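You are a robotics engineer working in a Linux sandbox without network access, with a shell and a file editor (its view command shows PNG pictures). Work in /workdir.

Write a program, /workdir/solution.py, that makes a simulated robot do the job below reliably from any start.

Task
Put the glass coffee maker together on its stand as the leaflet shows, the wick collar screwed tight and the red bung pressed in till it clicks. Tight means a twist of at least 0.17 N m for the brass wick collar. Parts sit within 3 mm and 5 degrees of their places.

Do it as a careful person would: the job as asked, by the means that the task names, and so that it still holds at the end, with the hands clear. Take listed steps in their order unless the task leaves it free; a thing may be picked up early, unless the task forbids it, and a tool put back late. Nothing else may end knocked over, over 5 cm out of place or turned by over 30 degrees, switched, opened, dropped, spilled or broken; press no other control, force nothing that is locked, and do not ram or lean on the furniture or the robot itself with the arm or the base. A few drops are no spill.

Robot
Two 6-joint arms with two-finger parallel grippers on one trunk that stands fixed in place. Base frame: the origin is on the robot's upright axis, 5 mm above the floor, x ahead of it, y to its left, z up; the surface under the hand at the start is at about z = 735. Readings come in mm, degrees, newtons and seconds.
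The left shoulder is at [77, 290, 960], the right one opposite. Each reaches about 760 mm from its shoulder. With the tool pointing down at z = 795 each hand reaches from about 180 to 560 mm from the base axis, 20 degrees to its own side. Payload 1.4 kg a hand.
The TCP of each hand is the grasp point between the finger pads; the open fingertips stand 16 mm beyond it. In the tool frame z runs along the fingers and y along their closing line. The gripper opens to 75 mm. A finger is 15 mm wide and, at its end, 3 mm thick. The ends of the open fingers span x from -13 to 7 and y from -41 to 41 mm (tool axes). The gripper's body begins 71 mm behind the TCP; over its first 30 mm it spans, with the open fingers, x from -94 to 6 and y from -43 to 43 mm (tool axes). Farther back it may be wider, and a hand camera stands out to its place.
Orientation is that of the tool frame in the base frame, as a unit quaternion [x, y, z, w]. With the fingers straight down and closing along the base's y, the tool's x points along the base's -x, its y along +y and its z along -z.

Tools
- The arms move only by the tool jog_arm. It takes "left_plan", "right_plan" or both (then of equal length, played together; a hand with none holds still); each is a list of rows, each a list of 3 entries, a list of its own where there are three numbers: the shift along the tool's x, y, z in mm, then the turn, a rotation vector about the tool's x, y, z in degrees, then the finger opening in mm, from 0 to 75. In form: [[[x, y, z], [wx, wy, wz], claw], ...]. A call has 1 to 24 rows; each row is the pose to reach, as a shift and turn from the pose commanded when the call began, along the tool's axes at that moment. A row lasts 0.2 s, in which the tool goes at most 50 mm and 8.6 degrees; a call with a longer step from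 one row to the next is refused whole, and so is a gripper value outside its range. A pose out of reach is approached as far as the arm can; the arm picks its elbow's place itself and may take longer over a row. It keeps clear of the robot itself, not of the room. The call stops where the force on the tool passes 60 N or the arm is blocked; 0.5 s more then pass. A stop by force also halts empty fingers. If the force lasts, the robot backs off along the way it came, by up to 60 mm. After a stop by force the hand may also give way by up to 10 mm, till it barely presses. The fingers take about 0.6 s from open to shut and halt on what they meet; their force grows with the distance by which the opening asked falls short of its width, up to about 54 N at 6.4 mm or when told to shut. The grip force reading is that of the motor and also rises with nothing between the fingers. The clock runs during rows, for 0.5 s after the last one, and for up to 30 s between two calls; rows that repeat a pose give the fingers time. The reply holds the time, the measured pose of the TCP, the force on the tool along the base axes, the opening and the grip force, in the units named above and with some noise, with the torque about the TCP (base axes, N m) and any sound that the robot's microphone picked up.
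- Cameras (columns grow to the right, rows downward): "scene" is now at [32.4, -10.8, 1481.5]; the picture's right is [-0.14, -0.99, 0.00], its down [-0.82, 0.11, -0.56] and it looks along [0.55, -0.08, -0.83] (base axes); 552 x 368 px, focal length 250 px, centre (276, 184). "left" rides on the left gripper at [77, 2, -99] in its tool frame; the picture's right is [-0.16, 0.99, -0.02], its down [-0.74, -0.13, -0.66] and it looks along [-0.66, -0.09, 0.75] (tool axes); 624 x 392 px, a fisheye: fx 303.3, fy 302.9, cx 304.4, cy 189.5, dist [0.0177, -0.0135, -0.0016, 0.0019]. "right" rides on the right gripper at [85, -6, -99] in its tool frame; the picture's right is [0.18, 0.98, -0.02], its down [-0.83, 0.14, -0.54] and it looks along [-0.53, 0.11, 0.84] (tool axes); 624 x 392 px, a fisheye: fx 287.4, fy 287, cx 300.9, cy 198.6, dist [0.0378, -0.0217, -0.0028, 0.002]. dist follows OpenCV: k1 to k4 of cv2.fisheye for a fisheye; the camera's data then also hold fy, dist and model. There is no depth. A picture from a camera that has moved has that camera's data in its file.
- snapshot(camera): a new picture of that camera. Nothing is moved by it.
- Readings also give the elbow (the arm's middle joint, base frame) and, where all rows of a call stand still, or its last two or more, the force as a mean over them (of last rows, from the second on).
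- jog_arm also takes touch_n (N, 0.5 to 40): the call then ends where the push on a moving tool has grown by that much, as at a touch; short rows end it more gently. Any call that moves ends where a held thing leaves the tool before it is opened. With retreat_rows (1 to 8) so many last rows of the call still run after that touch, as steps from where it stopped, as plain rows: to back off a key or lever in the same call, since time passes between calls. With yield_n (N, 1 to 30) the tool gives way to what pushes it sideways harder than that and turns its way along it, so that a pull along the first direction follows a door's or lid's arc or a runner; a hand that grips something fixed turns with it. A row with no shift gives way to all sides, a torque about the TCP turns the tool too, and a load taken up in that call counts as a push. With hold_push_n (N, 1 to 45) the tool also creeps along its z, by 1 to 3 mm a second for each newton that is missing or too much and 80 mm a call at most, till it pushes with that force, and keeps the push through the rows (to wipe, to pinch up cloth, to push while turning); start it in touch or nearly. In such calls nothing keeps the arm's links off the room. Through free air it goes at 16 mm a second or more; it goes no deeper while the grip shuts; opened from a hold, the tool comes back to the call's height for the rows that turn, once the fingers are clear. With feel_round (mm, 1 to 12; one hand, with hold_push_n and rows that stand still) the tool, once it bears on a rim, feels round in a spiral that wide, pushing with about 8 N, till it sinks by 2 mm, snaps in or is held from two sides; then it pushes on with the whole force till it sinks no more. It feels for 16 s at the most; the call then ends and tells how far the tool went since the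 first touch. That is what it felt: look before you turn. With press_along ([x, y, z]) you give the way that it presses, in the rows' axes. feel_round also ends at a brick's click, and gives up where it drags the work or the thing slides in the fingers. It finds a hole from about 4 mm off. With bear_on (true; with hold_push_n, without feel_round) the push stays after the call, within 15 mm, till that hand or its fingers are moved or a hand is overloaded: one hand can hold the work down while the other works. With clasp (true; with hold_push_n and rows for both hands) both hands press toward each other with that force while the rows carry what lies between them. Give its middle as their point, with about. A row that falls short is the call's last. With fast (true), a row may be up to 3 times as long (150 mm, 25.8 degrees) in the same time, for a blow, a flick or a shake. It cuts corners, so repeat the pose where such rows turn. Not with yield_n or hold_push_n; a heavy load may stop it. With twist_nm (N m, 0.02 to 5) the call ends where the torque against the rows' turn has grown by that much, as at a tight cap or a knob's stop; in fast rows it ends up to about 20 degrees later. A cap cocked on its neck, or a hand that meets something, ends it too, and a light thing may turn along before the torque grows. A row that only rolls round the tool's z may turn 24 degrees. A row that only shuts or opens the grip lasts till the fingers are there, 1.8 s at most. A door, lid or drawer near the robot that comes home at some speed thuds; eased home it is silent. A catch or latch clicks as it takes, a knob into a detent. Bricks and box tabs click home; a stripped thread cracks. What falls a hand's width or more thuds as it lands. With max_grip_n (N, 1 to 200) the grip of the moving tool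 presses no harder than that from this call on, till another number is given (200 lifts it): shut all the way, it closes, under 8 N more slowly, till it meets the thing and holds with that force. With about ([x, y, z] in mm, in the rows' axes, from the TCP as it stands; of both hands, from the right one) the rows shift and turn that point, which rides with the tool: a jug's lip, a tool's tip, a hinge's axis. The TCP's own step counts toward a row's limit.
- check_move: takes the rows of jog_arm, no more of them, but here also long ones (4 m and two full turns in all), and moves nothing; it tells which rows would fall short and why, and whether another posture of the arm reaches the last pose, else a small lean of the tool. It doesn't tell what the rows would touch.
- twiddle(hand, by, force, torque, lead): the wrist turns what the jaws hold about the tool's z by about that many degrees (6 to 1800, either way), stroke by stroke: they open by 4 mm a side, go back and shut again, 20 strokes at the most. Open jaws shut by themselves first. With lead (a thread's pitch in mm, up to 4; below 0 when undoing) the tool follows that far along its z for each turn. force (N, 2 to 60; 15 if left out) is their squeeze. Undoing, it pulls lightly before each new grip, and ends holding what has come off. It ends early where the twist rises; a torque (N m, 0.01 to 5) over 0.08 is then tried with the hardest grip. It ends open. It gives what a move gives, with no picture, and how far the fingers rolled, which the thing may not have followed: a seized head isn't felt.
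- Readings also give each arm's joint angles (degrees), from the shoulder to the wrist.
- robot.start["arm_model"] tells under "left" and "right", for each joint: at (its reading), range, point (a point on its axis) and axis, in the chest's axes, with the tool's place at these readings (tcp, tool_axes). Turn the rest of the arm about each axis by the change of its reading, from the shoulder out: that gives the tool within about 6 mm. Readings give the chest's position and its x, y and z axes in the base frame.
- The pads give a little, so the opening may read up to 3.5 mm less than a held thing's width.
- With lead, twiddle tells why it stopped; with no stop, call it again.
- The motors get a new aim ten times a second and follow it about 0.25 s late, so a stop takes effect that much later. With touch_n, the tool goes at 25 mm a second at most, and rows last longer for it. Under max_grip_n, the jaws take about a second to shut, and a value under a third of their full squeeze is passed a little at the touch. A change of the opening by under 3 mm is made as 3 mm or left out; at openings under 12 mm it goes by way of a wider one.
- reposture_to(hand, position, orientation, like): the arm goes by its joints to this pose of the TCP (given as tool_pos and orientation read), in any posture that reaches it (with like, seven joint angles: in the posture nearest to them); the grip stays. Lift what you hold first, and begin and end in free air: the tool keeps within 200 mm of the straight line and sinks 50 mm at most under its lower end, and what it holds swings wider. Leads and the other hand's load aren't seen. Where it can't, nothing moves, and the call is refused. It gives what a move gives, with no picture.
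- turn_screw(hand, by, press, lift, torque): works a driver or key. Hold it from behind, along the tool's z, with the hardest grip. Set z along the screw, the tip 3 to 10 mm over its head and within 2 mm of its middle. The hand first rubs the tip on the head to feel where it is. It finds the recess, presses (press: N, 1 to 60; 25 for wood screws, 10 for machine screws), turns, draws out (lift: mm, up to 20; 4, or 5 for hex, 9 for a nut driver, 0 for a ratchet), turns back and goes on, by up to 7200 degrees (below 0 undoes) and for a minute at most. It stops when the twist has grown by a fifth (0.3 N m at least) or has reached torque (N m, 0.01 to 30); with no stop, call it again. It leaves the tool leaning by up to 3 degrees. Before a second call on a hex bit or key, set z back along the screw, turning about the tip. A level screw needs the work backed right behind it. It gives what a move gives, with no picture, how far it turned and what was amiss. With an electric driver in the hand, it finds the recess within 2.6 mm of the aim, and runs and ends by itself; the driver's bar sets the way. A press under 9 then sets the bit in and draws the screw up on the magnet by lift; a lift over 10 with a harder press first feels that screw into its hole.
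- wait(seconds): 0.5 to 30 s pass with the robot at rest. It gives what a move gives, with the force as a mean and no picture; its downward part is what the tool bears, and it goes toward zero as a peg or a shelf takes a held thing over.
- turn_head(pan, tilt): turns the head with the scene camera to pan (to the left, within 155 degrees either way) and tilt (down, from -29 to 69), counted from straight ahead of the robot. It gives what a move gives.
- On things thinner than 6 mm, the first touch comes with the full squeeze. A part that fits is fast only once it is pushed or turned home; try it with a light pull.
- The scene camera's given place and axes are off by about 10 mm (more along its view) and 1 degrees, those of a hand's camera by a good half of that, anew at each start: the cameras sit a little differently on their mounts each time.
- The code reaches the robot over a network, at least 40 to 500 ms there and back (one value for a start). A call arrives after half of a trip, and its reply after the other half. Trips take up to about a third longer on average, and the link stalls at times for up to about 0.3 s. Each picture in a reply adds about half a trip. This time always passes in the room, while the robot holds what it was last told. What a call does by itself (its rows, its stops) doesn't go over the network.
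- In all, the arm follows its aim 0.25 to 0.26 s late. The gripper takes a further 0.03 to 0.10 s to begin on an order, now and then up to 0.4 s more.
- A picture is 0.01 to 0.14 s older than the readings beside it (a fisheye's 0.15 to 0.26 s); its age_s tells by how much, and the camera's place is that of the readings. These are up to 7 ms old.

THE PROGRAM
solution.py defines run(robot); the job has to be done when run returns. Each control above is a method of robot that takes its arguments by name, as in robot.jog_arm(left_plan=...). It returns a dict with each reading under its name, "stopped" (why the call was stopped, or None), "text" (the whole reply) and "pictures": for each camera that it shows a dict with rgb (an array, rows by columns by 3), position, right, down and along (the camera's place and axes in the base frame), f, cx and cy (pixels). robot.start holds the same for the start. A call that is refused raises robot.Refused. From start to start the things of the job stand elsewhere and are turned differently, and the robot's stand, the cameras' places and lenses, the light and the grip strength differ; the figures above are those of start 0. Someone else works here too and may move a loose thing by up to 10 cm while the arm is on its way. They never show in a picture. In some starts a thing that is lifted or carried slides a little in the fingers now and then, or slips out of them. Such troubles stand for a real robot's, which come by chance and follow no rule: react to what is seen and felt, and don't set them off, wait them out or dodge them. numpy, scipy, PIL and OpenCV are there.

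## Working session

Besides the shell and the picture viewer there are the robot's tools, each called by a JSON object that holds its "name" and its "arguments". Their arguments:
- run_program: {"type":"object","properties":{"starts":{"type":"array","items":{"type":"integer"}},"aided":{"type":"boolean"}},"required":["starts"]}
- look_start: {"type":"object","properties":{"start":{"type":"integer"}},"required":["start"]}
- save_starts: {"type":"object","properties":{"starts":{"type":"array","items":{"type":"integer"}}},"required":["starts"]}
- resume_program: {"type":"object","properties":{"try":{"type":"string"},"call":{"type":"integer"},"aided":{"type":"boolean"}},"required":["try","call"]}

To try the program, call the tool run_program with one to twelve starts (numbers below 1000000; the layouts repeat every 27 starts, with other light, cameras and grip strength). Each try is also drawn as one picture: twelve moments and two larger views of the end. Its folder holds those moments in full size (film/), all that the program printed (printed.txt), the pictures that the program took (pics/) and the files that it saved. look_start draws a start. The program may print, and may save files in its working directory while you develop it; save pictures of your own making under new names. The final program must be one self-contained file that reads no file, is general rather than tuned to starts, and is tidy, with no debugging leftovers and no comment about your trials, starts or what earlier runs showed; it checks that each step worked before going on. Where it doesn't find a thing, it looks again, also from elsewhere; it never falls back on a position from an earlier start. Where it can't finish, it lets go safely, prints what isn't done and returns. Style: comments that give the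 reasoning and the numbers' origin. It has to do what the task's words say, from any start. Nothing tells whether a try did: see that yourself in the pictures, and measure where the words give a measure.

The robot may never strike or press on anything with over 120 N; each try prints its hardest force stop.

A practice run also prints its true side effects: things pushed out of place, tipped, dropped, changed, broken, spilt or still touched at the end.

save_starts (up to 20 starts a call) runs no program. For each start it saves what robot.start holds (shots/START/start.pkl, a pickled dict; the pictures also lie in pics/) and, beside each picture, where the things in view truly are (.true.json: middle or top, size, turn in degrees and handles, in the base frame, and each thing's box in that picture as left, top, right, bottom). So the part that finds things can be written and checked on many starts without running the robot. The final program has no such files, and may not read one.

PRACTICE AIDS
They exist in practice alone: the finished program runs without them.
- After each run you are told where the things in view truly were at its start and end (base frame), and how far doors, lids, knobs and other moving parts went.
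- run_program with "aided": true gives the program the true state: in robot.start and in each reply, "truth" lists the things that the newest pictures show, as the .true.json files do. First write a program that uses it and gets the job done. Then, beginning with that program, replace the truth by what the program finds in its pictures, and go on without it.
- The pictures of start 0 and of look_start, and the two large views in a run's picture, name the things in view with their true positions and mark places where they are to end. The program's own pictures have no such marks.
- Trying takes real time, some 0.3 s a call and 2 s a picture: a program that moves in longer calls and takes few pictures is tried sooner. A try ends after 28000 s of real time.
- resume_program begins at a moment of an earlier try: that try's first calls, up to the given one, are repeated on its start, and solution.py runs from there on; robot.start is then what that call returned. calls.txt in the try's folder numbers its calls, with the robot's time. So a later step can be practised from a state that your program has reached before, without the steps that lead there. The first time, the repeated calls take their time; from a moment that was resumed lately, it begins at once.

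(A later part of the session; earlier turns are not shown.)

```bash
cd /workdir && cat src/40_shapes.py src/45_parts.py src/50_fit.py src/55_search.py src/60_world.py
```

```text
# ------------------------------------------------------------------- shapes

def circle(radius, height, spacing):
    """Points round a level circle, and their tangents."""
    a = np.linspace(0, 2 * np.pi, max(8, int(2 * np.pi * radius / spacing)), endpoint=False)
    return np.c_[radius * np.cos(a), radius * np.sin(a), np.full_like(a, height)], np.c_[-np.sin(a), np.cos(a), 0 * a]


class Lathe:
    """A part that is round about its z axis, with z = 0 at its foot.

    outline is the closed cross-section as (radius, height), anticlockwise. circles are the creases
    and colour changes that show in a picture, walls the stretches of outline whose silhouette does.
    """

    def __init__(self, outline, circles, walls):
        self.outline, self.circles, self.walls = np.array(outline, float), circles, walls
        self.radius, self.height = self.outline.max(0)
        section = np.zeros((int(4 * self.height) + 241, int(4 * self.radius) + 121), np.uint8)
        mirrored = np.where(self.outline[:, :1] == 0, self.outline - [30, 0], self.outline)
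        cv2.fillPoly(section, [np.round(4 * (mirrored + [0, 30])).astype(np.int32)], 1)
        self.field = (ndimage.distance_transform_edt(1 - section) - ndimage.distance_transform_edt(section)) / 4
        # Points 8 mm apart stand for the part when it is carried past things.
        rings = np.vstack([np.linspace(p, q, int(np.linalg.norm(q - p) / 8) + 1, endpoint=False)
                           for p, q in zip(self.outline[:-1], self.outline[1:])])
        self.surface = np.vstack([circle(r, z, 8)[0] for r, z in rings])

    def distance(self, points):
        """Signed distance to the surface, from a table in quarter millimetres that reaches 30 mm out."""
        row, column = 4 * (points[..., 2] + 30), 4 * np.hypot(points[..., 0], points[..., 1])
        i, j = np.clip(row, 0, self.field.shape[0] - 1), np.minimum(column, self.field.shape[1] - 1)
        return self.field[(i + 0.5).astype(int), (j + 0.5).astype(int)] + np.hypot(row - i, column - j) / 4

    def edges(self, eye, spacing):
        """Points on the lines that an eye at this place may see, and their tangents."""
        points, tangents = [np.zeros((0, 3))], [np.zeros((0, 3))]
        for r, z in self.circles:
            rim, along = circle(r, z, spacing)
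            points.append(rim)
            tangents.append(along)
        for r0, z0, r1, z1 in self.walls:
            # The silhouette of a cone is the line along which its normal is square to the sight line.
            cosine = (r0 + (r1 - r0) / (z1 - z0) * (eye[2] - z0)) / max(np.hypot(eye[0], eye[1]), 1e-6)
            if abs(cosine) < 0.97:
                n = max(1, int(np.hypot(r1 - r0, z1 - z0) / spacing))
                t = (np.arange(n)[:, None] + 0.5) / n
                for a in np.arctan2(eye[1], eye[0]) + np.arccos(cosine) * np.array([1, -1]):
                    foot, head = np.array([r0 * np.cos(a), r0 * np.sin(a), z0]), np.array([r1 * np.cos(a), r1 * np.sin(a), z1])
                    points.append(foot + t * (head - foot))
                    tangents.append(np.tile(unit(head - foot), (n, 1)))
        return np.vstack(points), np.vstack(tangents)


class Upper:
    """A shape of which only the edges above some height count."""

    def __init__(self, shape, level):
        self.shape, self.level, self.height, self.distance = shape, level, shape.height + level, shape.distance

    def edges(self, eye, spacing):
        points, tangents = self.shape.edges(eye, spacing)
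        return points[points[:, 2] >= self.level], tangents[points[:, 2] >= self.level]


def cylinder(radius, height):
    return Lathe([(0, 0), (radius, 0), (radius, height), (0, height)], [], [])


def arc(radius, centre, first, last, count=10):
    """Outline of a ball's belt between two heights."""
    a = np.linspace(np.arcsin((first - centre) / radius), np.arcsin((last - centre) / radius), count)
    return [(radius * np.cos(t), centre + radius * np.sin(t)) for t in a]


def stretches(outline):
    return [(*p, *q) for p, q in zip(outline[:-1], outline[1:])]


def box_distance(points, centre, half, rounding=0.0):
    """Signed distance to an upright box with rounded corners."""
    q = np.abs(points - centre) - half + [rounding, rounding, 0]
    level = np.hypot(*np.maximum(q[..., :2], 0).T).T + np.minimum(q[..., :2].max(-1), 0) - rounding
    return np.hypot(np.maximum(level, 0), np.maximum(q[..., 2], 0)) + np.minimum(np.maximum(level, q[..., 2]), 0)


class Stand:
    """The stand, with its origin on the table under the ring's middle and x toward its post.

    The guide for the burner is a U of low rails that opens toward -x.
    """

    PLATE_TOP, RING_TOP = 13.0, 84.0
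    radius, height = 115.0, 90.0
    ring = Lathe([(29.5, 74.5), (37, 74.5), (37, 84), (30.5, 84)],
                 circles=[(37, 84), (37, 74.5), (30.5, 84), (29.5, 74.5)], walls=[(37, 74.5, 37, 84)])
    post = Lathe([(0, 13), (9, 13), (9, 20), (5.2, 23), (5.2, 86), (0, 90)], circles=[], walls=[(5.2, 25, 5.2, 72)])
    post_place = np.array([53.0, 0.0, 0.0])
    # Straight edges of the half with y > 0: plate's top and foot, rails' top and foot, lead-in.
    lines = np.array([(-97, 0, 13, -97, 40, 13), (-79, 58, 13, 55, 58, 13), (73, 40, 13, 73, 0, 13),
                      (-97, 0, 0, -97, 40, 0), (-79, 58, 0, 55, 58, 0),
                      (-20, 26.4, 19, 25, 26.4, 19), (26.5, 25, 19, 26.5, 0, 19),
                      (-20, 26.4, 13, 25, 26.4, 13), (26.5, 25, 13, 26.5, 0, 13), (-40, 31.5, 19, -24, 27.2, 19)], float)

    def distance(self, points):
        half = np.where([False, True, False], np.abs(points), points)
        return np.min([box_distance(points, [-12, 0, 6.5], [85, 58, 6.5], 18),
                       self.ring.distance(points), self.post.distance(points - self.post_place),
                       box_distance(points, [44, 0, 79], [8, 5, 4.5]),
                       box_distance(half, [5, 30.5, 16], [28, 4.1, 3]), box_distance(half, [-33, 34, 16], [10, 4.5, 3]),
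                       box_distance(points, [30, 0, 16], [3.5, 34, 3])], 0)

    def edges(self, eye, spacing):
        ring, post = self.ring.edges(eye, spacing), self.post.edges(eye - self.post_place, spacing)
        points, tangents = [ring[0], post[0] + self.post_place], [ring[1], post[1]]
        for line in np.vstack([self.lines, self.lines * [1, -1, 1, 1, -1, 1]]):
            count = int(np.linalg.norm(line[3:] - line[:3]) / spacing) + 1
            points.append(line[:3] + (np.arange(count)[:, None] + 0.5) / count * (line[3:] - line[:3]))
            tangents.append(np.tile(unit(line[3:] - line[:3]), (count, 1)))
        return np.vstack(points), np.vstack(tangents)


# All sizes are measured from close pictures of the parts, good to about half a millimetre.
GLOBE_BALL = arc(44.3, 42.5, 13.0, 81.0)
SHAPES = {
    "stand": Stand(),
    "collar": Lathe([(0, 0), (15, 0), (15, 12.5), (11, 14.3), (3.7, 14.5), (3.7, 19.5), (2, 22), (0, 22)],
                    circles=[(15, 0), (15, 12.5), (3.7, 14.5)], walls=[(15, 0, 15, 12.5), (3.7, 14.5, 3.7, 19.5)]),
    "burner": Lathe([(0, 0), (26, 0), (26, 23.2), (19.5, 30), (10, 31), (10, 38), (6.5, 38), (6.5, 25), (0, 25)],
                    circles=[(26, 0), (26, 23.2), (10, 38), (6.5, 38)],
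                    walls=[(26, 0, 26, 23.2), (26, 23.2, 19.5, 30), (10, 31, 10, 38)]),
    "lamp": Lathe([(0, 0), (26, 0), (26, 23.2), (19.5, 30), (15, 30.4), (15, 43), (11, 44.8), (3.7, 45), (3.7, 50), (2, 52.5), (0, 52.5)],
                  circles=[(26, 0), (26, 23.2), (15, 30.5), (15, 43), (3.7, 45)],    # the burner with its collar screwed on
                  walls=[(26, 0, 26, 23.2), (26, 23.2, 19.5, 30), (15, 30.5, 15, 43), (3.7, 45, 3.7, 50)]),
    "bung": Lathe([(7, 0), (15.2, 0), (17.4, 4), (17.4, 14.3), (22, 14.3), (22, 26.7), (8, 26.7), (7, 23)],
                  circles=[(15.2, 0), (22, 14.3), (22, 26.7), (8, 26.7)], walls=[(17.4, 4, 17.4, 14.3), (22, 14.3, 22, 26.7)]),
    "lid": Lathe([(0, 0), (30, 0), (30, 6.6), (38, 6.6), (38, 9.6), (10, 16), (11, 18), (11, 33), (8, 35), (0, 35)],
                 circles=[(30, 0), (38, 6.6), (38, 9.6), (11, 33)], walls=[(11, 18, 11, 33)]),
    "globe": Lathe([(0, 0), (27, 0), (28, 9), (36, 9), (36, 11.3)] + GLOBE_BALL
                   + [(20.5, 93), (21.2, 93), (21.2, 122.3), (20.5, 125), (17.7, 125), (17.7, 85), (0, 85)],
                   circles=[(27, 0), (36, 9), (36, 11.3), (21.2, 93), (21.2, 122.3), (17.7, 125)],
                   walls=[(21.2, 93, 21.2, 122.3)] + stretches(GLOBE_BALL)),
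    "funnel": Lathe([(4.5, 0), (6.5, 0), (6.5, 100), (13, 100), (13, 111), (36, 138), (36, 184), (36.7, 184), (36.7, 192),
                     (33, 192), (33, 139), (4.5, 108)],
                    circles=[(6.5, 0), (36.7, 184), (36.7, 192), (33, 192)],
                    walls=[(36.7, 184, 36.7, 192), (36, 138, 36, 184), (13, 111, 36, 138), (13, 100, 13, 111), (6.5, 0, 6.5, 100)]),
    "rod": Lathe([(0, 0), (3.5, 0), (3.5, 24), (11.3, 35), (3.8, 42), (3.8, 77), (6.6, 79), (6.6, 96), (3.7, 97.5), (0, 97.5)],
                 circles=[(3.7, 97.5)], walls=[(5.4, 26, 11.3, 35), (11.3, 35, 3.8, 42), (3.8, 42, 3.8, 77), (6.6, 79, 6.6, 96)]),
}


# ---------------------------------------------------- fitting shapes to edges

# Brightness and two colour differences of the smoothed picture; colour counts for more, because
# shading and reflections change it less.
CHANNELS = np.array([[0.33, 0.34, 0.33], [1.0, -1.0, 0.0], [0.5, 0.5, -1.0]], np.float32)
FAINT_EDGE = 0.012    # change per pixel in these channels that stands clear of the cameras' grain


def visible_edges(view, shape, T, others=()):
    """The shape's edge points that the view can see at pose T, with their tangents (shape's axes)."""
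    eye = apply(inverse(T), view.T[:3, 3])
    points, tangents = shape.edges(eye, max(1.0, np.linalg.norm(eye - [0, 0, shape.height / 2]) / 130))
    seen = view.sees(apply(T, points))
    points, tangents = points[seen], tangents[seen]
    sight = points[:, None] + np.r_[1.5:40:1.5, 40:200:4][:, None] * unit(eye - points)[:, None]
    seen = shape.distance(sight).min(1, initial=1) > -0.45
    sight = apply(T, sight)
    for other, place in others:
        seen &= other.distance(apply(inverse(place), sight)).min(1, initial=1) > 0.3
    for hand in HANDS:
        if hand != view.name and np.linalg.norm(view.hands[hand][:3, 3] - T[:3, 3]) < 350:
            seen &= ~in_gripper(apply(inverse(view.hands[hand]), sight), view.widths[hand], 1.5).any(1)
    return points[seen], tangents[seen]


def edge_profiles(view, points, tangents, reach):
    """Edge strength across each point, in half pixels out to the reach, and how the point's
    distance across its edge changes per mm that it moves (base axes)."""
    q = apply(inverse(view.T), points)
    J = view.lens.jacobian(q) @ view.T[:3, :3].T
    along = unit((J @ tangents[..., None])[..., 0])
    across = along[:, ::-1] * [1, -1]
    line = view.lens.project(q)[:, None] + np.arange(-reach - 0.5, reach + 0.6, 0.5)[:, None] * across[:, None]
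    colour = sum(sample(view.smooth, line + k * along[:, None]) for k in (-1, 0, 1)) @ CHANNELS.T / 3
    return np.linalg.norm(colour[:, 2:] - colour[:, :-2], axis=-1), (across[:, None] @ J)[:, 0]


def moved(T, step, pivot):
    """T after a shift and a turn about a point, both in its own axes."""
    R = turn(step[3:])
    return T @ pose(step[:3] + pivot - R @ pivot, R)


Fit = namedtuple("Fit", "T share count")    # a pose, the share of the edge points found in place, the number in view


def fit_shape(shape, start, spread, sightings, pivot=(0, 0, 0)):
    """Fit a pose to the edges in one or more views.

    spread is how far the start may be off: shifts and turns (about pivot) in the shape's axes, zero
    for what is known. A sighting is (view, frame, others): the pose is sought in that frame, such
    as the hand that holds the part, and others are the (shape, pose) pairs that may hide it.
    """
    pivot, spread = np.asarray(pivot, float), np.maximum(np.asarray(spread, float), 1e-4)
    random = np.random.default_rng(0)

    def measure(state, edges, reach):
        profiles, rows = [], []
        for (view, frame, _), (points, tangents) in zip(sightings, edges):
            if len(points):
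                T = frame @ moved(start, state, pivot)
                strength, gradient = edge_profiles(view, apply(T, points), tangents @ T[:3, :3].T, reach)
                gradient = gradient @ (frame @ start)[:3, :3]
                profiles.append(strength)
                rows.append(np.c_[gradient, np.radians(np.cross((points - pivot) @ turn(state[3:]).T, gradient))])
        return np.vstack(profiles), np.vstack(rows)

    def find_edges(state):
        edges = [visible_edges(view, shape, frame @ moved(start, state, pivot), others) for view, frame, others in sightings]
        return edges if sum(len(points) for points, _ in edges) >= 12 else None

    state = np.zeros(6)
    # Search: score a cloud of poses by the edges that they would lie on, and narrow it round the best.
    for scale in (1.0, 0.4):
        edges = find_edges(state)
        if edges is None:
            return Fit(start, 0.0, 0)
        reach = 40 if scale == 1 else 20
        profiles, J = measure(state, edges, reach)
        if len(J) > 500:
            chosen = random.choice(len(J), 500, replace=False)
            profiles, J = profiles[chosen], J[chosen]
        ridges = np.maximum(profiles - 0.7 * ndimage.uniform_filter1d(profiles, 9), 0)
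        ridges = ridges / (ridges + FAINT_EDGE)
        cloud = random.normal(size=(2500, 6)) * spread * scale
        cloud[0] = 0
        for blur, jitter in ((3.0, 0.3), (2.0, 0.15), (1.2, 0.07), (0.8, 0.03), (0.8, 0.0)):
            index = np.clip(2 * (cloud @ J.T + reach) + 0.5, 0, 4 * reach).astype(int)
            score = ndimage.gaussian_filter1d(ridges, blur)[np.arange(len(J)), index].mean(1)
            best = cloud[np.argsort(0.002 * (((state + cloud) / spread) ** 2).sum(1) - score)[:40]]
            cloud = np.vstack([best, np.repeat(best, 15, 0) + random.normal(size=(600, 6)) * spread * scale * jitter])
        state = state + best[0]
    # Polish: least squares on the nearest edges, with strays weighted down.
    edges = find_edges(state) or edges
    for tolerance in (1.0, 0.7, 0.5, 0.5):
        profiles, J = measure(state, edges, 2)
        place, height = peak(profiles)
        miss = 0.5 * place - 2
        found = (np.abs(miss) < 1.6) & (height > FAINT_EDGE)
        weight = found * height / (height + 3 * FAINT_EDGE) / (1 + (miss / tolerance) ** 2) ** 2
        information = J.T @ (J * weight[:, None]) + np.diag(spread ** -2)
        state = state + np.linalg.solve(information, J.T @ (weight * miss) - state / spread ** 2)
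    fitting = found & (np.abs(miss) < 0.8)
    return Fit(moved(start, state, pivot), float(fitting.mean()), len(fitting))


# ------------------------------------------------------ searching the table

CELL = 2.0    # mm per cell of the maps of the table
# The circles (radius, height) by which each part is first picked out.
MARKS = {"stand": [(37, 84), (30.5, 84)], "collar": [(15, 0), (15, 12.5)], "burner": [(26, 0), (26, 23.2), (10, 38)],
         "bung": [(22, 14.3), (22, 26.7), (8, 26.7)], "lid": [(38, 6.6), (38, 9.6)],
         "globe": [(44.3, 42.5), (21.2, 93), (21.2, 122.3), (17.7, 125)], "funnel": [(36.7, 199), (36.7, 207), (33, 207)],
         "lamp": [(26, 0), (26, 23.2), (15, 43)]}


class EdgeMaps:
    """The views laid onto level planes. At its own height a level circle is a circle in all of
    them and its edges add up; everything else lands somewhere different for each view."""

    def __init__(self, views, low, high):
        self.views, self.low, self.layers = views, np.array(low, float), {}
        self.coarse = np.ceil((np.array(high) - low) / (8 * CELL)).astype(int)

    def layer(self, height):
        """Mean edge direction per cell as a complex number at twice its angle, so that its sign drops out."""
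        if height not in self.layers:
            x, y = self.low[:, None, None] + CELL * (8 * np.indices(self.coarse) + 3.5)
            total, count, size = 0, 0, tuple(8 * self.coarse[::-1])
            for view in self.views:
                local = apply(inverse(view.T), np.dstack([x, y, np.full_like(x, height)]))
                pixels = cv2.resize(view.lens.project(local).astype(np.float32), size)
                seen = cv2.erode(cv2.remap(view.open.astype(np.float32), pixels, None, cv2.INTER_NEAREST), np.ones((3, 3)))
                colour = cv2.transform(sample(view.smooth, pixels), CHANNELS)
                gradient = cv2.Sobel(colour, -1, 0, 1, scale=0.125) + 1j * cv2.Sobel(colour, -1, 1, 0, scale=0.125)
                doubled = np.einsum("ijk,ijk->ij", gradient, gradient)
                total, count = total + seen * doubled / (np.abs(doubled) + FAINT_EDGE ** 2), count + seen
            self.layers[height] = total / (count + 0.1 * len(self.views))
        return self.layers[height]

    def score(self, name, foot):
        """How well the part's circles show round each cell, from 0 to 1."""
        total = 0
        for radius, height in MARKS[name]:
            offsets = np.arange(-(radius // CELL) - 3, radius // CELL + 4) * CELL
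            place = offsets[:, None] + 1j * offsets
            ring = np.exp(-0.5 * ((np.abs(place) - radius) / 1.2) ** 2)
            kernel = ring * np.exp(2j * np.angle(place)) / ring.sum()
            layer = self.layer(3 * round((foot + height) / 3))
            total = total + cv2.filter2D(layer.real, -1, kernel.real) + cv2.filter2D(layer.imag, -1, kernel.imag)
        return total / len(MARKS[name])

    def peaks(self, name, feet, count):
        """The best (score, position) pairs for a part whose foot is at one of these heights."""
        scores = np.array([self.score(name, foot) for foot in feet])
        best = scores.max(0)
        cells = np.argwhere(best == ndimage.maximum_filter(best, 9))
        cells = cells[np.argsort(-best[tuple(cells.T)])[:count]]
        return [(float(best[i, j]), np.r_[self.low + CELL * np.array([i, j]), feet[scores[:, i, j].argmax()]]) for i, j in cells]


# --------------------------------------------------------- room and planning

class Trouble(Exception):
    """A step that did not work out."""


STRAY = 100.0    # how far someone else may move a loose thing


@lru_cache(maxsize=None)
def gripper_points(width):
    """Points over the fingers and the gripper's body (tool axes)."""
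    points = []
    for z in (14.2, 10, 5, 0, -6, -13.5, -21, -30, -38, -47, -57, -66):
        far = np.interp(z, *FINGER_FAR_EDGE)
        for x in np.linspace(far, 6, int((6 - far) / 9) + 2):
            for y in (np.interp(z, *FINGER_SPLAY), np.interp(z, *FINGER_THICKNESS)):
                points += [(x, width / 2 + y, z), (x, -width / 2 - y, z)]
    body = np.stack(np.meshgrid(np.linspace(-94, 6, 9), np.linspace(-44, 44, 8), [-71, -86, -101]), -1).reshape(-1, 3)
    on_surface = (body[:, 2] == -71) | (np.abs(body[:, 1]) == 44) | (np.abs(body[:, 0] + 44) == 50)
    return np.vstack([points, body[on_surface]])


@lru_cache(maxsize=None)
def gripper_tree(width):
    return cKDTree(gripper_points(width))


def arm_balls(model, T, pivots):
    """Balls (centres, radii) round the camera, its bracket, the wrist and the forearm."""
    camera = model.camera()
    housing = apply(camera, [0, 0, -10])
    hand = [housing] + [(x, housing[1] * x / 70, -110) for x in (15, 30, 45, 60)] + [(-44, 0, -125), (-44, 0, -160)]
    forearm = np.linspace(pivots[3], pivots[2], 6)
    return np.vstack([apply(T, hand), (pivots[3] + pivots[4]) / 2, forearm]), np.array([16] + [8] * 4 + [38] * 3 + [48] * 6)


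class World:
    """Where things are believed to be."""

    def __init__(self):
        # Until the table has been seen, everything below this height counts as taken: the tallest
        # part, the funnel in its rack, stands 207 mm above a table at about 735.
        self.table = 960.0
        self.places = {}       # pose of each part that is not in a hand
        self.loose = set()     # the parts that stand free on the table
        self.fixtures = []     # (shape, pose) of the rack, which only has to be kept clear of
        self.clutter = None    # points seen on other things, such as the leaflet

    def obstacles(self, ignore=()):
        return [(SHAPES[name], T) for name, T in self.places.items() if name not in ignore] + self.fixtures

    def clearance(self, points, radii=0.0, ignore=(), wary=False):
        """Least distance from these balls to anything but the things named; if wary, also to
        wherever a loose part may have been moved."""
        room = np.hypot(points[:, 0], points[:, 1]) - 130    # the trunk
        if "table" not in ignore:
            room = np.minimum(room, points[:, 2] - self.table)
        if self.clutter is not None:    # a thing may reach 30 mm beyond the features on it
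            room = np.minimum(room, self.clutter.query(points, distance_upper_bound=150)[0] - 30)
        for name in self.loose if wary else ():
            aside = np.hypot(*(points - self.places[name][:3, 3])[:, :2].T) - SHAPES[name].radius - STRAY
            room = np.minimum(room, np.maximum(aside, points[:, 2] - self.table - SHAPES[name].height))
        least = (room - radii).min()
        for shape, T in self.obstacles(ignore):
            local = apply(inverse(T), points)
            rough = np.maximum(np.hypot(local[:, 0], local[:, 1]) - shape.radius, local[:, 2] - shape.height) - radii
            near = rough < least
            if near.any():
                least = min(least, (shape.distance(local[near]) - np.broadcast_to(radii, near.shape)[near]).min())
        return float(least)
```

```bash
cd /workdir && cat src/70_rig.py
```

```text
# ------------------------------------------------------------------- moving

OPEN = 75.0
ROWS = 24       # the most that a call takes
MARGIN = 22.0   # kept from things on the way: fast moves trail and cut corners by up to 15 mm
# From how the joints trail their aims, in free air and when bearing on the table: the springs
# (80 and 10 N m a radian, here per degree) and the degrees that friction holds each joint back.
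STIFFNESS = np.radians([80, 80, 80, 10, 10, 10])
FRICTION = np.array([0.13, 0.3, 0.2, 0.17, 0.18, 0.17])


class Dropped(Trouble):
    def __init__(self, name, hand):
        super().__init__(f"the {name} slipped out of the {hand} hand")
        self.name, self.hand = name, hand


class Rig:
    """The robot as calibrated: where its hands truly are, and how to bring them somewhere."""

    def __init__(self, robot, world):
        self.robot, self.world, self.reply = robot, world, robot.start
        self.models = {hand: ArmModel(robot.start, hand) for hand in HANDS}
        self.motors = {hand: self.models[hand].read_joints(robot.start) for hand in HANDS}
        self.aim = dict(self.motors)
        self.aim_unsure = dict.fromkeys(HANDS, False)
        # Per joint: the backlash taken up, and what the aim is ahead for friction and for the load.
        self.play, self.drag, self.bias = ({hand: np.zeros(6) for hand in HANDS} for _ in range(3))
        self.opening = dict.fromkeys(HANDS, OPEN)    # as last ordered
        self.loads = {}                              # per hand, the held part's name and pose in the tool frame
        self.span = {}                               # per hand, the opening that was read on that part
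        self.heard = ""

    def call(self, name, **arguments):
        self.reply = getattr(self.robot, name)(**arguments)
        for hand in HANDS:
            motors = self.models[hand].read_joints(self.reply)
            self.play[hand] = np.clip(self.play[hand] + motors - self.motors[hand], -BACKLASH, BACKLASH)
            self.motors[hand] = motors
        self.heard += f" {self.reply.get('heard') or ''}"
        return self.reply

    def joints(self, hand):
        return self.motors[hand] - self.play[hand]

    def tool(self, hand):
        return self.models[hand].true_chain(self.joints(hand))[0]

    def held(self, hand):
        """Pose of the part in the hand."""
        return self.tool(hand) @ self.loads[hand][1]

    def width(self, hand):
        return self.reply[hand + "_width"]

    def look(self, hand):
        self.call("wait", seconds=0.5)    # a picture is up to 0.26 s old, so the arm must have been still
        picture, model = self.robot.snapshot(camera=hand)["pictures"][hand], self.models[hand]
        # The camera's place is given more finely than the joints' angles.
        self.motors[hand] = model.invert(camera_pose(picture) @ inverse(model.mount), self.motors[hand])
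        return View(hand, picture, self.models, {h: self.joints(h) for h in HANDS}, {h: self.width(h) for h in HANDS}, self.loads)

    # ---- what is free

    def solve(self, hand, T, guess=None, slack=3.0):
        """Motor angles for a true pose that keep off the joints' limits, or None."""
        model = self.models[hand]
        if guess is None:
            # Elbow up, arm turned toward the target, wrist rolled to the hand's heading.
            azimuth = bearing(T[:3, 3] - model.base)
            guess = [azimuth * model.axes[0][2], 35, 95, 0, 90, np.clip(wrap(hand_yaw(T) - azimuth), -100, 100)]
        joints = model.solve(T, guess)
        return joints if joints is not None and model.slack(joints) >= slack else None

    def clearance(self, hand, joints, width=None, touching=(), wary=False):
        """Least distance of the arm and its load from the room and the other arm.

        The fingers and the load may come as near as they like to the things named in touching.
        """
        T, pivots, _ = self.models[hand].true_chain(joints)
        points = gripper_points(round(self.width(hand) if width is None else width))
        fingers, body = points[points[:, 2] > -70], points[points[:, 2] <= -70]
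        if hand in self.loads:
            name, grip = self.loads[hand]
            fingers = np.vstack([fingers, apply(grip, SHAPES[name].surface)])
        centres, radii = arm_balls(self.models[hand], T, pivots)
        groups = ((apply(T, fingers), 0.0, touching), (np.vstack([centres, apply(T, body)]), np.r_[radii, np.zeros(len(body))], ()))
        return min(min(self.world.clearance(points, radii, ignore, wary), self.arm_gap(OTHER[hand], self.motors[OTHER[hand]], points, radii))
                   for points, radii, ignore in groups)

    def arm_gap(self, hand, joints, points, radii):
        """Least distance from some balls to an arm in a posture, and to what it holds."""
        T, pivots, _ = self.models[hand].true_chain(joints)
        centres, sizes = arm_balls(self.models[hand], T, pivots)
        gaps = (np.linalg.norm(points[:, None] - centres, axis=-1) - sizes).min(1)
        gaps = np.minimum(gaps, gripper_tree(round(self.width(hand))).query(apply(inverse(T), points), distance_upper_bound=200)[0] - 3)
        if hand in self.loads:
            name, grip = self.loads[hand]
            gaps = np.minimum(gaps, SHAPES[name].distance(apply(inverse(T @ grip), points)))
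        return float((gaps - radii).min())

    def route(self, hand, goal):
        """Postures that lead to the goal: straight if that is free, else over and behind things."""
        start, model = self.motors[hand], self.models[hand]
        ends = np.array([model.true_chain(joints)[0][:3, 3] for joints in (start, goal)])
        tight = np.array([self.clearance(hand, joints) for joints in (start, goal)])
        tight = tight - 0.3 * np.abs(tight) - 1

        def is_free(first, last, wary=False):
            # The margin asked for grows with the distance from the ends, where it may be tight.
            sweep = np.abs(np.radians(last - first)) @ [700, 700, 500, 300, 220, 130]    # mm that any point moves at most
            share = 0.0
            while share < 1:
                joints = first + share * (last - first)
                room = self.clearance(hand, joints, wary=wary)
                if room < min(MARGIN, *(tight + 0.15 * np.linalg.norm(ends - model.true_chain(joints)[0][:3, 3], axis=1))):
                    return False
                share += np.clip(room - MARGIN / 2, 8.0, 80.0) / max(sweep, 1e-6)
            return True

        def detours(joints):
            T = model.true_chain(joints)[0]
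            back = unit((model.base - T[:3, 3]) * [1, 1, 0])
            for up, behind in ((50, 0), (0, 60), (70, 60), (130, 20), (0, 150), (130, 110), (220, 40), (220, 140), (320, 80), (320, 200)):
                via = self.solve(hand, shifted(T, up * UP + behind * back), joints)
                if via is not None and is_free(joints, via):
                    yield via

        if is_free(start, goal, wary=np.linalg.norm(ends[1] - ends[0]) > 40):
            return [goal]
        ways = [[a, b, goal] for a, b in product([start, *detours(start)], [goal, *detours(goal)])]
        ways.sort(key=lambda way: np.abs(np.diff([start] + way, axis=0))[:, :4].sum())
        return next((way for wary in (True, False) for way in ways if is_free(way[0], way[1], wary)), None)

    # ---- moves

    def jog(self, hand, aims, **options):
        """Send postures as rows; False if the robot stopped. Rows count from the last aim, so that is kept track of."""
        model = self.models[hand]
        for first in range(0, len(aims), ROWS):
            origin, batch = inverse(model.chain(self.aim[hand])[0]), aims[first:first + ROWS]
            steps = [origin @ model.chain(aim)[0] for aim in batch]
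            rows = [[T[:3, 3].tolist(), turn_of(T[:3, :3]).tolist(), self.opening[hand]] for T in steps]
            reply = self.call("jog_arm", **{hand + "_plan": rows}, **options)
            stopped = reply["stopped"] or any("out of reach" in key for key in reply)
            # After a stop the robot has put its aim about where the arm is.
            self.aim[hand] = self.motors[hand] if stopped else batch[-1]
            self.aim_unsure[hand] |= bool(stopped)
            if hand in self.loads and self.width(hand) < self.span[hand] - 5:
                name, grip = self.loads.pop(hand)
                self.world.places[name] = self.tool(hand) @ grip
                raise Dropped(name, hand)
            if stopped:
                return False
        return True

    def sweep(self, hand, aims, pace):
        """Rows through these aims at so many mm each (a fifth as many degrees), easing in and out if fast."""
        marks = np.vstack([aims[:1]] + [np.linspace(a, b, int(np.abs(b - a).max() / 3) + 2)[1:] for a, b in zip(aims[:-1], aims[1:])])
        poses = [self.models[hand].chain(mark)[0] for mark in marks]
        length = np.cumsum([0] + [max(distance, 5 * angle, 1e-6) for distance, angle in map(apart, poses[:-1], poses[1:])])
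        weights = np.ones(int(length[-1] / pace) + 1)
        if pace > 12 and length[-1] > 12:
            weights = np.r_[0.4, weights, 0.4]
        along = np.cumsum(weights) / weights.sum() * length[-1]
        return list(np.stack([np.interp(along, length, angles) for angles in marks.T], 1))

    def lead(self, hand, postures):
        """Aims that bring the motors to these postures: each joint's is ahead by what its friction takes."""
        aims, last = [], self.motors[hand]
        for posture in postures:
            self.drag[hand] = np.where(np.abs(posture - last) > 0.05, FRICTION * np.sign(posture - last), self.drag[hand])
            aims.append(posture + self.bias[hand] + self.drag[hand])
            last = posture
        return aims

    def adapt(self, hand):
        """In free air, what the arm is still off its aim comes from its load: allow for it from now on."""
        if self.aim_unsure[hand]:
            self.aim[hand], self.aim_unsure[hand] = self.motors[hand] + self.bias[hand] + self.drag[hand], False
        lag = self.aim[hand] - self.motors[hand] - self.drag[hand]
        self.bias[hand] = self.bias[hand] + 0.6 * (lag - self.bias[hand])

    def travel(self, hand, goal, way=None):
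        """Bring the arm to a posture by a free way."""
        way = way or self.route(hand, goal)
        if way is None:
            raise Trouble(f"no free way for the {hand} arm")
        aims, pace = [self.aim[hand]] + self.lead(hand, way), 24 if hand in self.loads else 38
        rows = [row for leg in zip(aims[:-1], aims[1:]) for row in self.sweep(hand, np.array(leg), pace)]
        if not self.jog(hand, rows) or np.abs(self.motors[hand] - goal).max() > 6:
            raise Trouble(f"the {hand} arm did not get through")
        self.adapt(hand)

    def follow(self, hand, poses, pace, force=(0, 0, 0), point=(0, 0, 0), **options):
        """Go through true poses while bearing with a force at a point of the tool frame.

        The joints are springs of very unlike stiffness, so an aim straight beyond the point would
        push askew. Each joint's aim is instead ahead by just the torque that the force asks of it.
        """
        postures, torques = [self.motors[hand]], []
        for target in poses:
            joints = self.solve(hand, target, postures[-1], slack=-3)
            if joints is None:
                raise Trouble(f"out of the {hand} arm's reach")
            T, pivots, axes = self.models[hand].true_chain(joints)
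            postures.append(joints + self.play[hand])
            torques.append(np.cross(axes, apply(T, point) - pivots) @ force / 1000)
        aims = np.array(self.lead(hand, postures[1:])) + np.array(torques) / STIFFNESS
        return self.jog(hand, self.sweep(hand, np.vstack([self.aim[hand], aims]), pace), **options)

    def move(self, hand, target, pace=10.0, free=True):
        """Go straight to a true pose; free says that nothing is touched there."""
        start = self.tool(hand)
        distance, angle = apart(start, target)
        count = int(max(distance / 10, angle / 5)) + 1
        if not self.follow(hand, [between(start, target, (n + 1) / count) for n in range(count)], pace):
            raise Trouble(f"the {hand} hand was stopped")
        if free:
            self.adapt(hand)

    def settle(self, hand, target, tolerance=0.7):
        """The joints stick and slip by about a millimetre, so try until the tool is near enough."""
        for attempt in range(8):
            distance, angle = apart(self.tool(hand), target)
            if max(distance, angle) < tolerance * (1 + 0.1 * attempt):
                return
            self.move(hand, target)

    def grip(self, hand, opening, **options):
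        """Order an opening, wait for the fingers and return the width that they reach."""
        self.opening[hand] = float(opening)
        self.jog(hand, [self.aim[hand]] * 4, **options)
        return self.width(hand)
```

```bash
cd /workdir && cat src/80_sight.py
```

```text
# ------------------------------------------------------------------ looking

# The left hand's poses (x, y, z, yaw, pitch; mirrored for the right) from which the table is first
# seen. They stay above everything, and vary every joint so that its offset shows.
SURVEY = [(300, 470, 1030, -35, 20), (250, 330, 1030, -5, 5), (400, 380, 1030, -35, 20), (380, 300, 1090, -30, 60),
          (330, 230, 1120, -10, 30), (500, 200, 1040, -25, 35), (520, 50, 1070, 10, 55), (400, 100, 1030, 15, 20),
          (330, 0, 1040, -65, 20), (270, 130, 1030, -20, 10), (260, 220, 1030, 25, 12)]
REST = (250, 450, 1020, -10, 25)                 # out of the other arm's way, off the table
TABLE_AREA = ((220, -560), (720, 520))           # all of the table that the hands reach
TABLE_HEIGHTS = np.arange(708, 765, 3)           # 735, give or take the robot's stand and the calibration
# The rack, measured from pictures: the height of each part's foot in it, its posts' radius and
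# height, and their distance.
RACK_FOOT = {"funnel": 15.0, "rod": 17.0}
RACK_POSTS = {"funnel": cylinder(15, 114), "rod": cylinder(12, 45)}
RACK_BOARD, RACK_SPAN = cylinder(40, 17), 90.0
CLEAR_SIGHT = unit([-0.33, 0.0, 0.94])    # the middle of what a hand's camera sees past its fingertips (tool axes)
HAND_ROOM = 110.0                         # the gripper's body and its camera reach this far from the fingertips
GOOD_SHARE, ENOUGH_EDGES = 0.33, 25       # a part in place shows half of its edges or more, a bare table a tenth


def is_good(fit):
    return fit.share >= GOOD_SHARE and fit.count >= ENOUGH_EDGES


def hand_pose(hand, x, y, z, yaw, pitch):
    return pose([x, y * SIDE[hand], z], hand_axes(yaw * SIDE[hand], pitch))


def middle(name, T):
    return apply(T, [0, 0, SHAPES[name].height / 2])


def nearest_views(views, point, count):
    seeing = [view for view in views if view.sees(point[None])[0]]
    return sorted(seeing, key=lambda view: np.linalg.norm(view.T[:3, 3] - point))[:count]


class Sight:
    """Finding the parts, and measuring them with the hands' cameras."""

    def __init__(self, rig):
        self.rig, self.world = rig, rig.world

    def sighting(self, view, name, frame=BASE):
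        held = [(SHAPES[part], view.hands[hand] @ grip) for hand, (part, grip) in view.loads.items() if part != name]
        through = ["funnel"] if name == "rod" else []    # the rod shows well through the glass
        return view, frame, self.world.obstacles([name] + through) + held

    def fit(self, name, start, spread, views):
        return fit_shape(SHAPES[name], start, spread, [self.sighting(view, name) for view in views])

    def rest(self, hand):
        if apart(self.rig.tool(hand), hand_pose(hand, *REST))[0] > 30:
            self.rig.travel(hand, self.rig.solve(hand, hand_pose(hand, *REST)))

    def visit(self, hand, joints):
        """The view from a posture, in a list that is empty if there is no way there."""
        way = self.rig.clearance(hand, joints) > 10 and self.rig.route(hand, joints)
        if not way:
            return []
        self.rig.travel(hand, joints, way)
        return [self.rig.look(hand)]

    # ---- the first look

    def tour(self):
        """Views from all the survey's poses, one arm after the other."""
        views = []
        hands = [hand for hand in HANDS if hand not in self.rig.loads]
        for hand in hands:
            self.rest(hand)
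        for hand in hands:
            for place in SURVEY:
                joints = self.rig.solve(hand, hand_pose(hand, *place), slack=0)
                if joints is not None:
                    views += self.visit(hand, joints)
            self.rest(hand)
        return views

    def survey(self):
        rig = self.rig
        for hand in HANDS:
            start = rig.tool(hand)[:3, 3]
            rig.move(hand, pose([*start[:2], max(start[2], 1020)], hand_axes(0, 20)), pace=25)
        views = self.tour()
        self.find_parts(views, self.calibrate(views))

    def calibrate(self, views):
        """Returns the points of the room that were seen."""
        models = self.rig.models
        mounts = {hand: fit_mount(models[hand], [view for view in views if view.name == hand]) for hand in HANDS}
        for hand in HANDS:
            models[hand].error[CAMERA] = mounts[hand][0]
        for view in views:
            view.place()
            view.mask_gripper()
        points, sightings = adjust_bundle(models, views, mounts)
        if min(sightings.values()) < 150 or min(mount[2] for mount in mounts.values()) < 0.6:
            raise Trouble("the cameras could not be calibrated")
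        return points

    def find_parts(self, views, points):
        world, maps = self.world, EdgeMaps(views, *TABLE_AREA)
        # A part also answers to another's circles, but less well than that one does itself.
        found, names = {}, [name for name in MARKS if name != "lamp"]
        peaks = [(*peak, name) for name in names for peak in maps.peaks(name, TABLE_HEIGHTS, 4)]
        for score, place, name in sorted(peaks, key=lambda peak: -peak[0]):
            if score > 0.25 and name not in found and all(np.linalg.norm(place - other) > 40 for other in found.values()):
                found[name] = place
        if len(found) < len(names):
            raise Trouble("cannot find the " + " and the ".join(set(names) - set(found)))
        found["funnel"][2] += RACK_FOOT["funnel"]
        world.places = {name: pose(place) for name, place in found.items()}

        def best_of(name, starts, spread):
            fits = [self.fit(name, T, spread, nearest_views(views, middle(name, T), 5)) for T in starts]
            world.places[name] = max(fits, key=lambda fit: fit.share * min(fit.count, 100)).T

        def refine(rise):
            for name, T in world.places.items():
                spread = [2, 2, rise, 0, 0, 2 * (name == "stand")]
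                world.places[name] = self.fit(name, T, spread, nearest_views(views, middle(name, T), 10)).T

        best_of("stand", [spun(world.places["stand"], yaw) for yaw in range(0, 360, 15)], [1, 1, 1.5, 0, 0, 6])
        best_of("rod", [pose(found["funnel"] + RACK_SPAN * heading(yaw)) for yaw in range(0, 360, 10)], [6, 6, 2, 0, 0, 0])
        refine(3)
        points = apply(self.level(), points)
        for view in views:
            view.place()
        refine(0.3)
        world.loose = set(world.places) - {"stand", *RACK_POSTS}
        feet = {name: np.r_[world.places[name][:2, 3], world.table] for name in RACK_POSTS}
        world.fixtures = [(RACK_POSTS[name], pose(foot)) for name, foot in feet.items()]
        world.fixtures += [(RACK_BOARD, pose(foot)) for foot in np.linspace(*feet.values(), 3)]
        # What else stands on the table shows as features in company; a lone one is a false match.
        points = points[(points[:, 2] > world.table + 60) & (np.abs(points[:, :2]).max(1) < 950)]
        points = points[[world.clearance(point[None]) > 25 for point in points]]
        points = points[cKDTree(points).query(points, 4)[0][:, 3] < 50]
        world.clutter = cKDTree(points) if len(points) else None

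    def level(self):
        """The features leave a common tilt of both arms open; the parts' feet, on a level table, settle it."""
        world = self.world
        feet = np.array([T[:3, 3] - RACK_FOOT.get(name, 0) * UP for name, T in world.places.items()])
        centre = feet.mean(0)
        slope = np.linalg.lstsq(feet[:, :2] - centre[:2], feet[:, 2] - centre[2], rcond=None)[0]
        R = turn(np.degrees([-slope[1], slope[0], 0]))
        change = pose(centre - R @ centre, R)
        for model in self.rig.models.values():
            footing = change @ model.footing()
            model.error[FOOTING] = np.r_[apply(footing, model.points[0]) - model.points[0], turn_of(footing[:3, :3])[:2]]
        world.table = centre[2]
        for name, T in world.places.items():
            world.places[name] = pose([*T[:2, 3], world.table + RACK_FOOT.get(name, 0)], T[:3, :3])
        return change

    # ---- keeping track

    def viewpoints(self, hand, points, count, pitches, distances, through):
        """Postures in which the hand's camera sees the points, and from sides that together tell their depth."""
        rig, model, centre = self.rig, self.rig.models[hand], points[0]
        other, radial, found = OTHER[hand], bearing(centre - model.base), []
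        for yaw, pitch in product(range(-75, 76, 15), pitches):
            R = hand_axes(radial + yaw, pitch)
            for distance in distances:
                eye = centre - distance * R @ CLEAR_SIGHT
                joints = rig.solve(hand, pose(eye - R @ model.camera()[:3, 3], R), slack=5)
                if joints is None or rig.clearance(hand, joints, OPEN, wary=True) < MARGIN + 8:
                    continue
                lines = np.linspace(points, np.broadcast_to(eye, np.shape(points)), 30)[3:].reshape(-1, 3)
                if (rig.arm_gap(other, rig.motors[other], lines[len(lines) // 4:], 0.0) > 8
                        and self.world.clearance(lines, 0.0, ("table", *through)) > 8):
                    across = np.eye(3) - np.outer(R @ CLEAR_SIGHT, R @ CLEAR_SIGHT)
                    found.append((joints, (across + 0.02 * np.eye(3)) / distance ** 2))
                    break

        def blur(chosen):
            return np.trace(np.linalg.inv(sum(found[n][1] for n in chosen)))

        chosen = list(min(combinations(range(len(found)), min(count, len(found), 2)), key=blur)) if found else []
        while len(chosen) < min(count, len(found)):
            chosen.append(min(set(range(len(found))) - set(chosen), key=lambda n: blur(chosen + [n])))
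        return [found[n][0] for n in chosen]

    def watch(self, hand, points, count=2, pitches=(25, 40, 55, 68), distances=(190, 225, 265, 320), through=()):
        """Views of some points by an empty hand, aimed at the first of them."""
        if self.rig.opening[hand] != OPEN:
            self.rig.grip(hand, OPEN)
        postures = self.viewpoints(hand, points, count, pitches, distances, through)
        postures.sort(key=lambda joints: np.abs(joints - self.rig.motors[hand])[:3].sum())
        return [view for joints in postures for view in self.visit(hand, joints)]

    def confirm(self, name, views):
        """Whether the views show the part about where it is believed to be; if so its place is refined."""
        tilt = 0 if name in self.world.loose or name == "stand" else 1.0
        spread = [2.5, 2.5, 1.5, tilt, tilt, 1.0 * (name == "stand")]
        fit = self.fit(name, self.world.places[name], spread, views)
        if is_good(fit):
            self.world.places[name] = fit.T
        return is_good(fit)

    def check(self, name, hand, views=()):
        """Make sure of a part's place, in these views or else in new ones by this hand. False if it had moved."""
        if views and self.confirm(name, views):
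            return True
        if self.confirm(name, self.watch(hand, [middle(name, self.world.places[name])], through=(name,))):
            return True
        self.search(name)
        return False

    def review(self, hand, point, names):
        """Before a hand goes down among things: check those that may have been moved into its way. False if one had."""
        near = [name for name in sorted(self.world.loose & set(names))
                if np.linalg.norm((self.world.places[name][:3, 3] - point)[:2]) < STRAY + SHAPES[name].radius + HAND_ROOM]
        views = [self.rig.look(hand), self.rig.look(OTHER[hand])] if near else []
        unmoved = all([self.check(name, OTHER[hand], views) for name in near])
        self.rest(OTHER[hand])
        return unmoved

    def search(self, name):
        """Look for a part that is no longer where it was: round that place first, then everywhere."""
        rig, world, shape = self.rig, self.world, SHAPES[name]
        was = world.places.pop(name)
        last, yaw = np.r_[was[:2, 3], world.table], bearing(was[:3, 0])
        world.loose.discard(name)
        # Until it is found, all the room where it may be is kept clear of.
        world.fixtures.append((cylinder(STRAY + shape.radius, shape.height), pose(last)))
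        try:
            for hand in HANDS:
                self.rise(hand, world.table + shape.height + 60)
            hand = min(set(HANDS) - set(rig.loads), key=lambda hand: np.linalg.norm(last - rig.models[hand].base))
            views = self.watch(hand, [last + 140 * UP], 4, (5, 15, 25), (200, 260))
        finally:
            world.fixtures.pop()
        for area in ((last[:2] - 170, last[:2] + 170), TABLE_AREA):
            views += self.tour() if area is TABLE_AREA else []
            for score, place in EdgeMaps(views, *area).peaks(name, [world.table], 5) if views and name in MARKS else ():
                T = spun(pose(place), yaw)
                if score > 0.2 and world.clearance(middle(name, T)[None], ignore=("table",)) > 8:
                    world.places[name] = T
                    world.loose |= {name} - {"stand"}
                    if self.confirm(name, nearest_views(views, middle(name, T), 6)):
                        return
                    del world.places[name]
                    world.loose.discard(name)
        raise Trouble(f"cannot find the {name} again")

    def rise(self, hand, height):
        """Lift a hand that is lower than this, drawing it in as far as its reach asks."""
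        rig, T = self.rig, self.rig.tool(hand)
        back = unit((rig.models[hand].base - T[:3, 3]) * [1, 1, 0])
        targets = [shifted(T, (height - T[2, 3]) * UP + behind * back) for behind in (0, 30, 60, 100)]
        target = next((target for target in targets if rig.solve(hand, target, rig.motors[hand]) is not None), None)
        if T[2, 3] < height and target is not None:
            rig.move(hand, target, pace=15)

    def measure_grip(self, hand):
        """Measure the held part in the hand's own picture: it can slide along the pads and swivel between them."""
        name, grip = self.rig.loads[hand]
        view, pivot = self.rig.look(hand), apply(inverse(grip), [0, 0, 5])
        fits = [fit_shape(SHAPES[name], grip, spread, [self.sighting(view, name, view.hands[hand])], pivot)
                for spread in ([1, 0.4, 1, 0.4, 1, 0], [4, 0.4, 4, 0.5, 7, 0])]
        fit = fits[1] if fits[1].share > fits[0].share + 0.05 else fits[0]
        if is_good(fit):
            self.rig.loads[hand] = name, fit.T
        return is_good(fit)

    def relate(self, name, start, spread, host, level, views, pivot=(0, 0, 0)):
        """Fit a part in views that also show the top of another, which they are first lined up on.

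        What is wrong with a camera's pose moves both parts alike in its picture, and drops out.
        """
        sightings, place = [], self.world.places[host]
        for view in views:
            _, _, others = self.sighting(view, host)
            anchor = fit_shape(Upper(SHAPES[host], level), place, [3, 3, 3, 0, 0, 0], [(view, BASE, others)])
            if is_good(anchor):
                sightings.append(self.sighting(view, name, anchor.T @ inverse(place)))
        return fit_shape(SHAPES[name], start, spread, sightings, pivot) if sightings else Fit(start, 0.0, 0)
```

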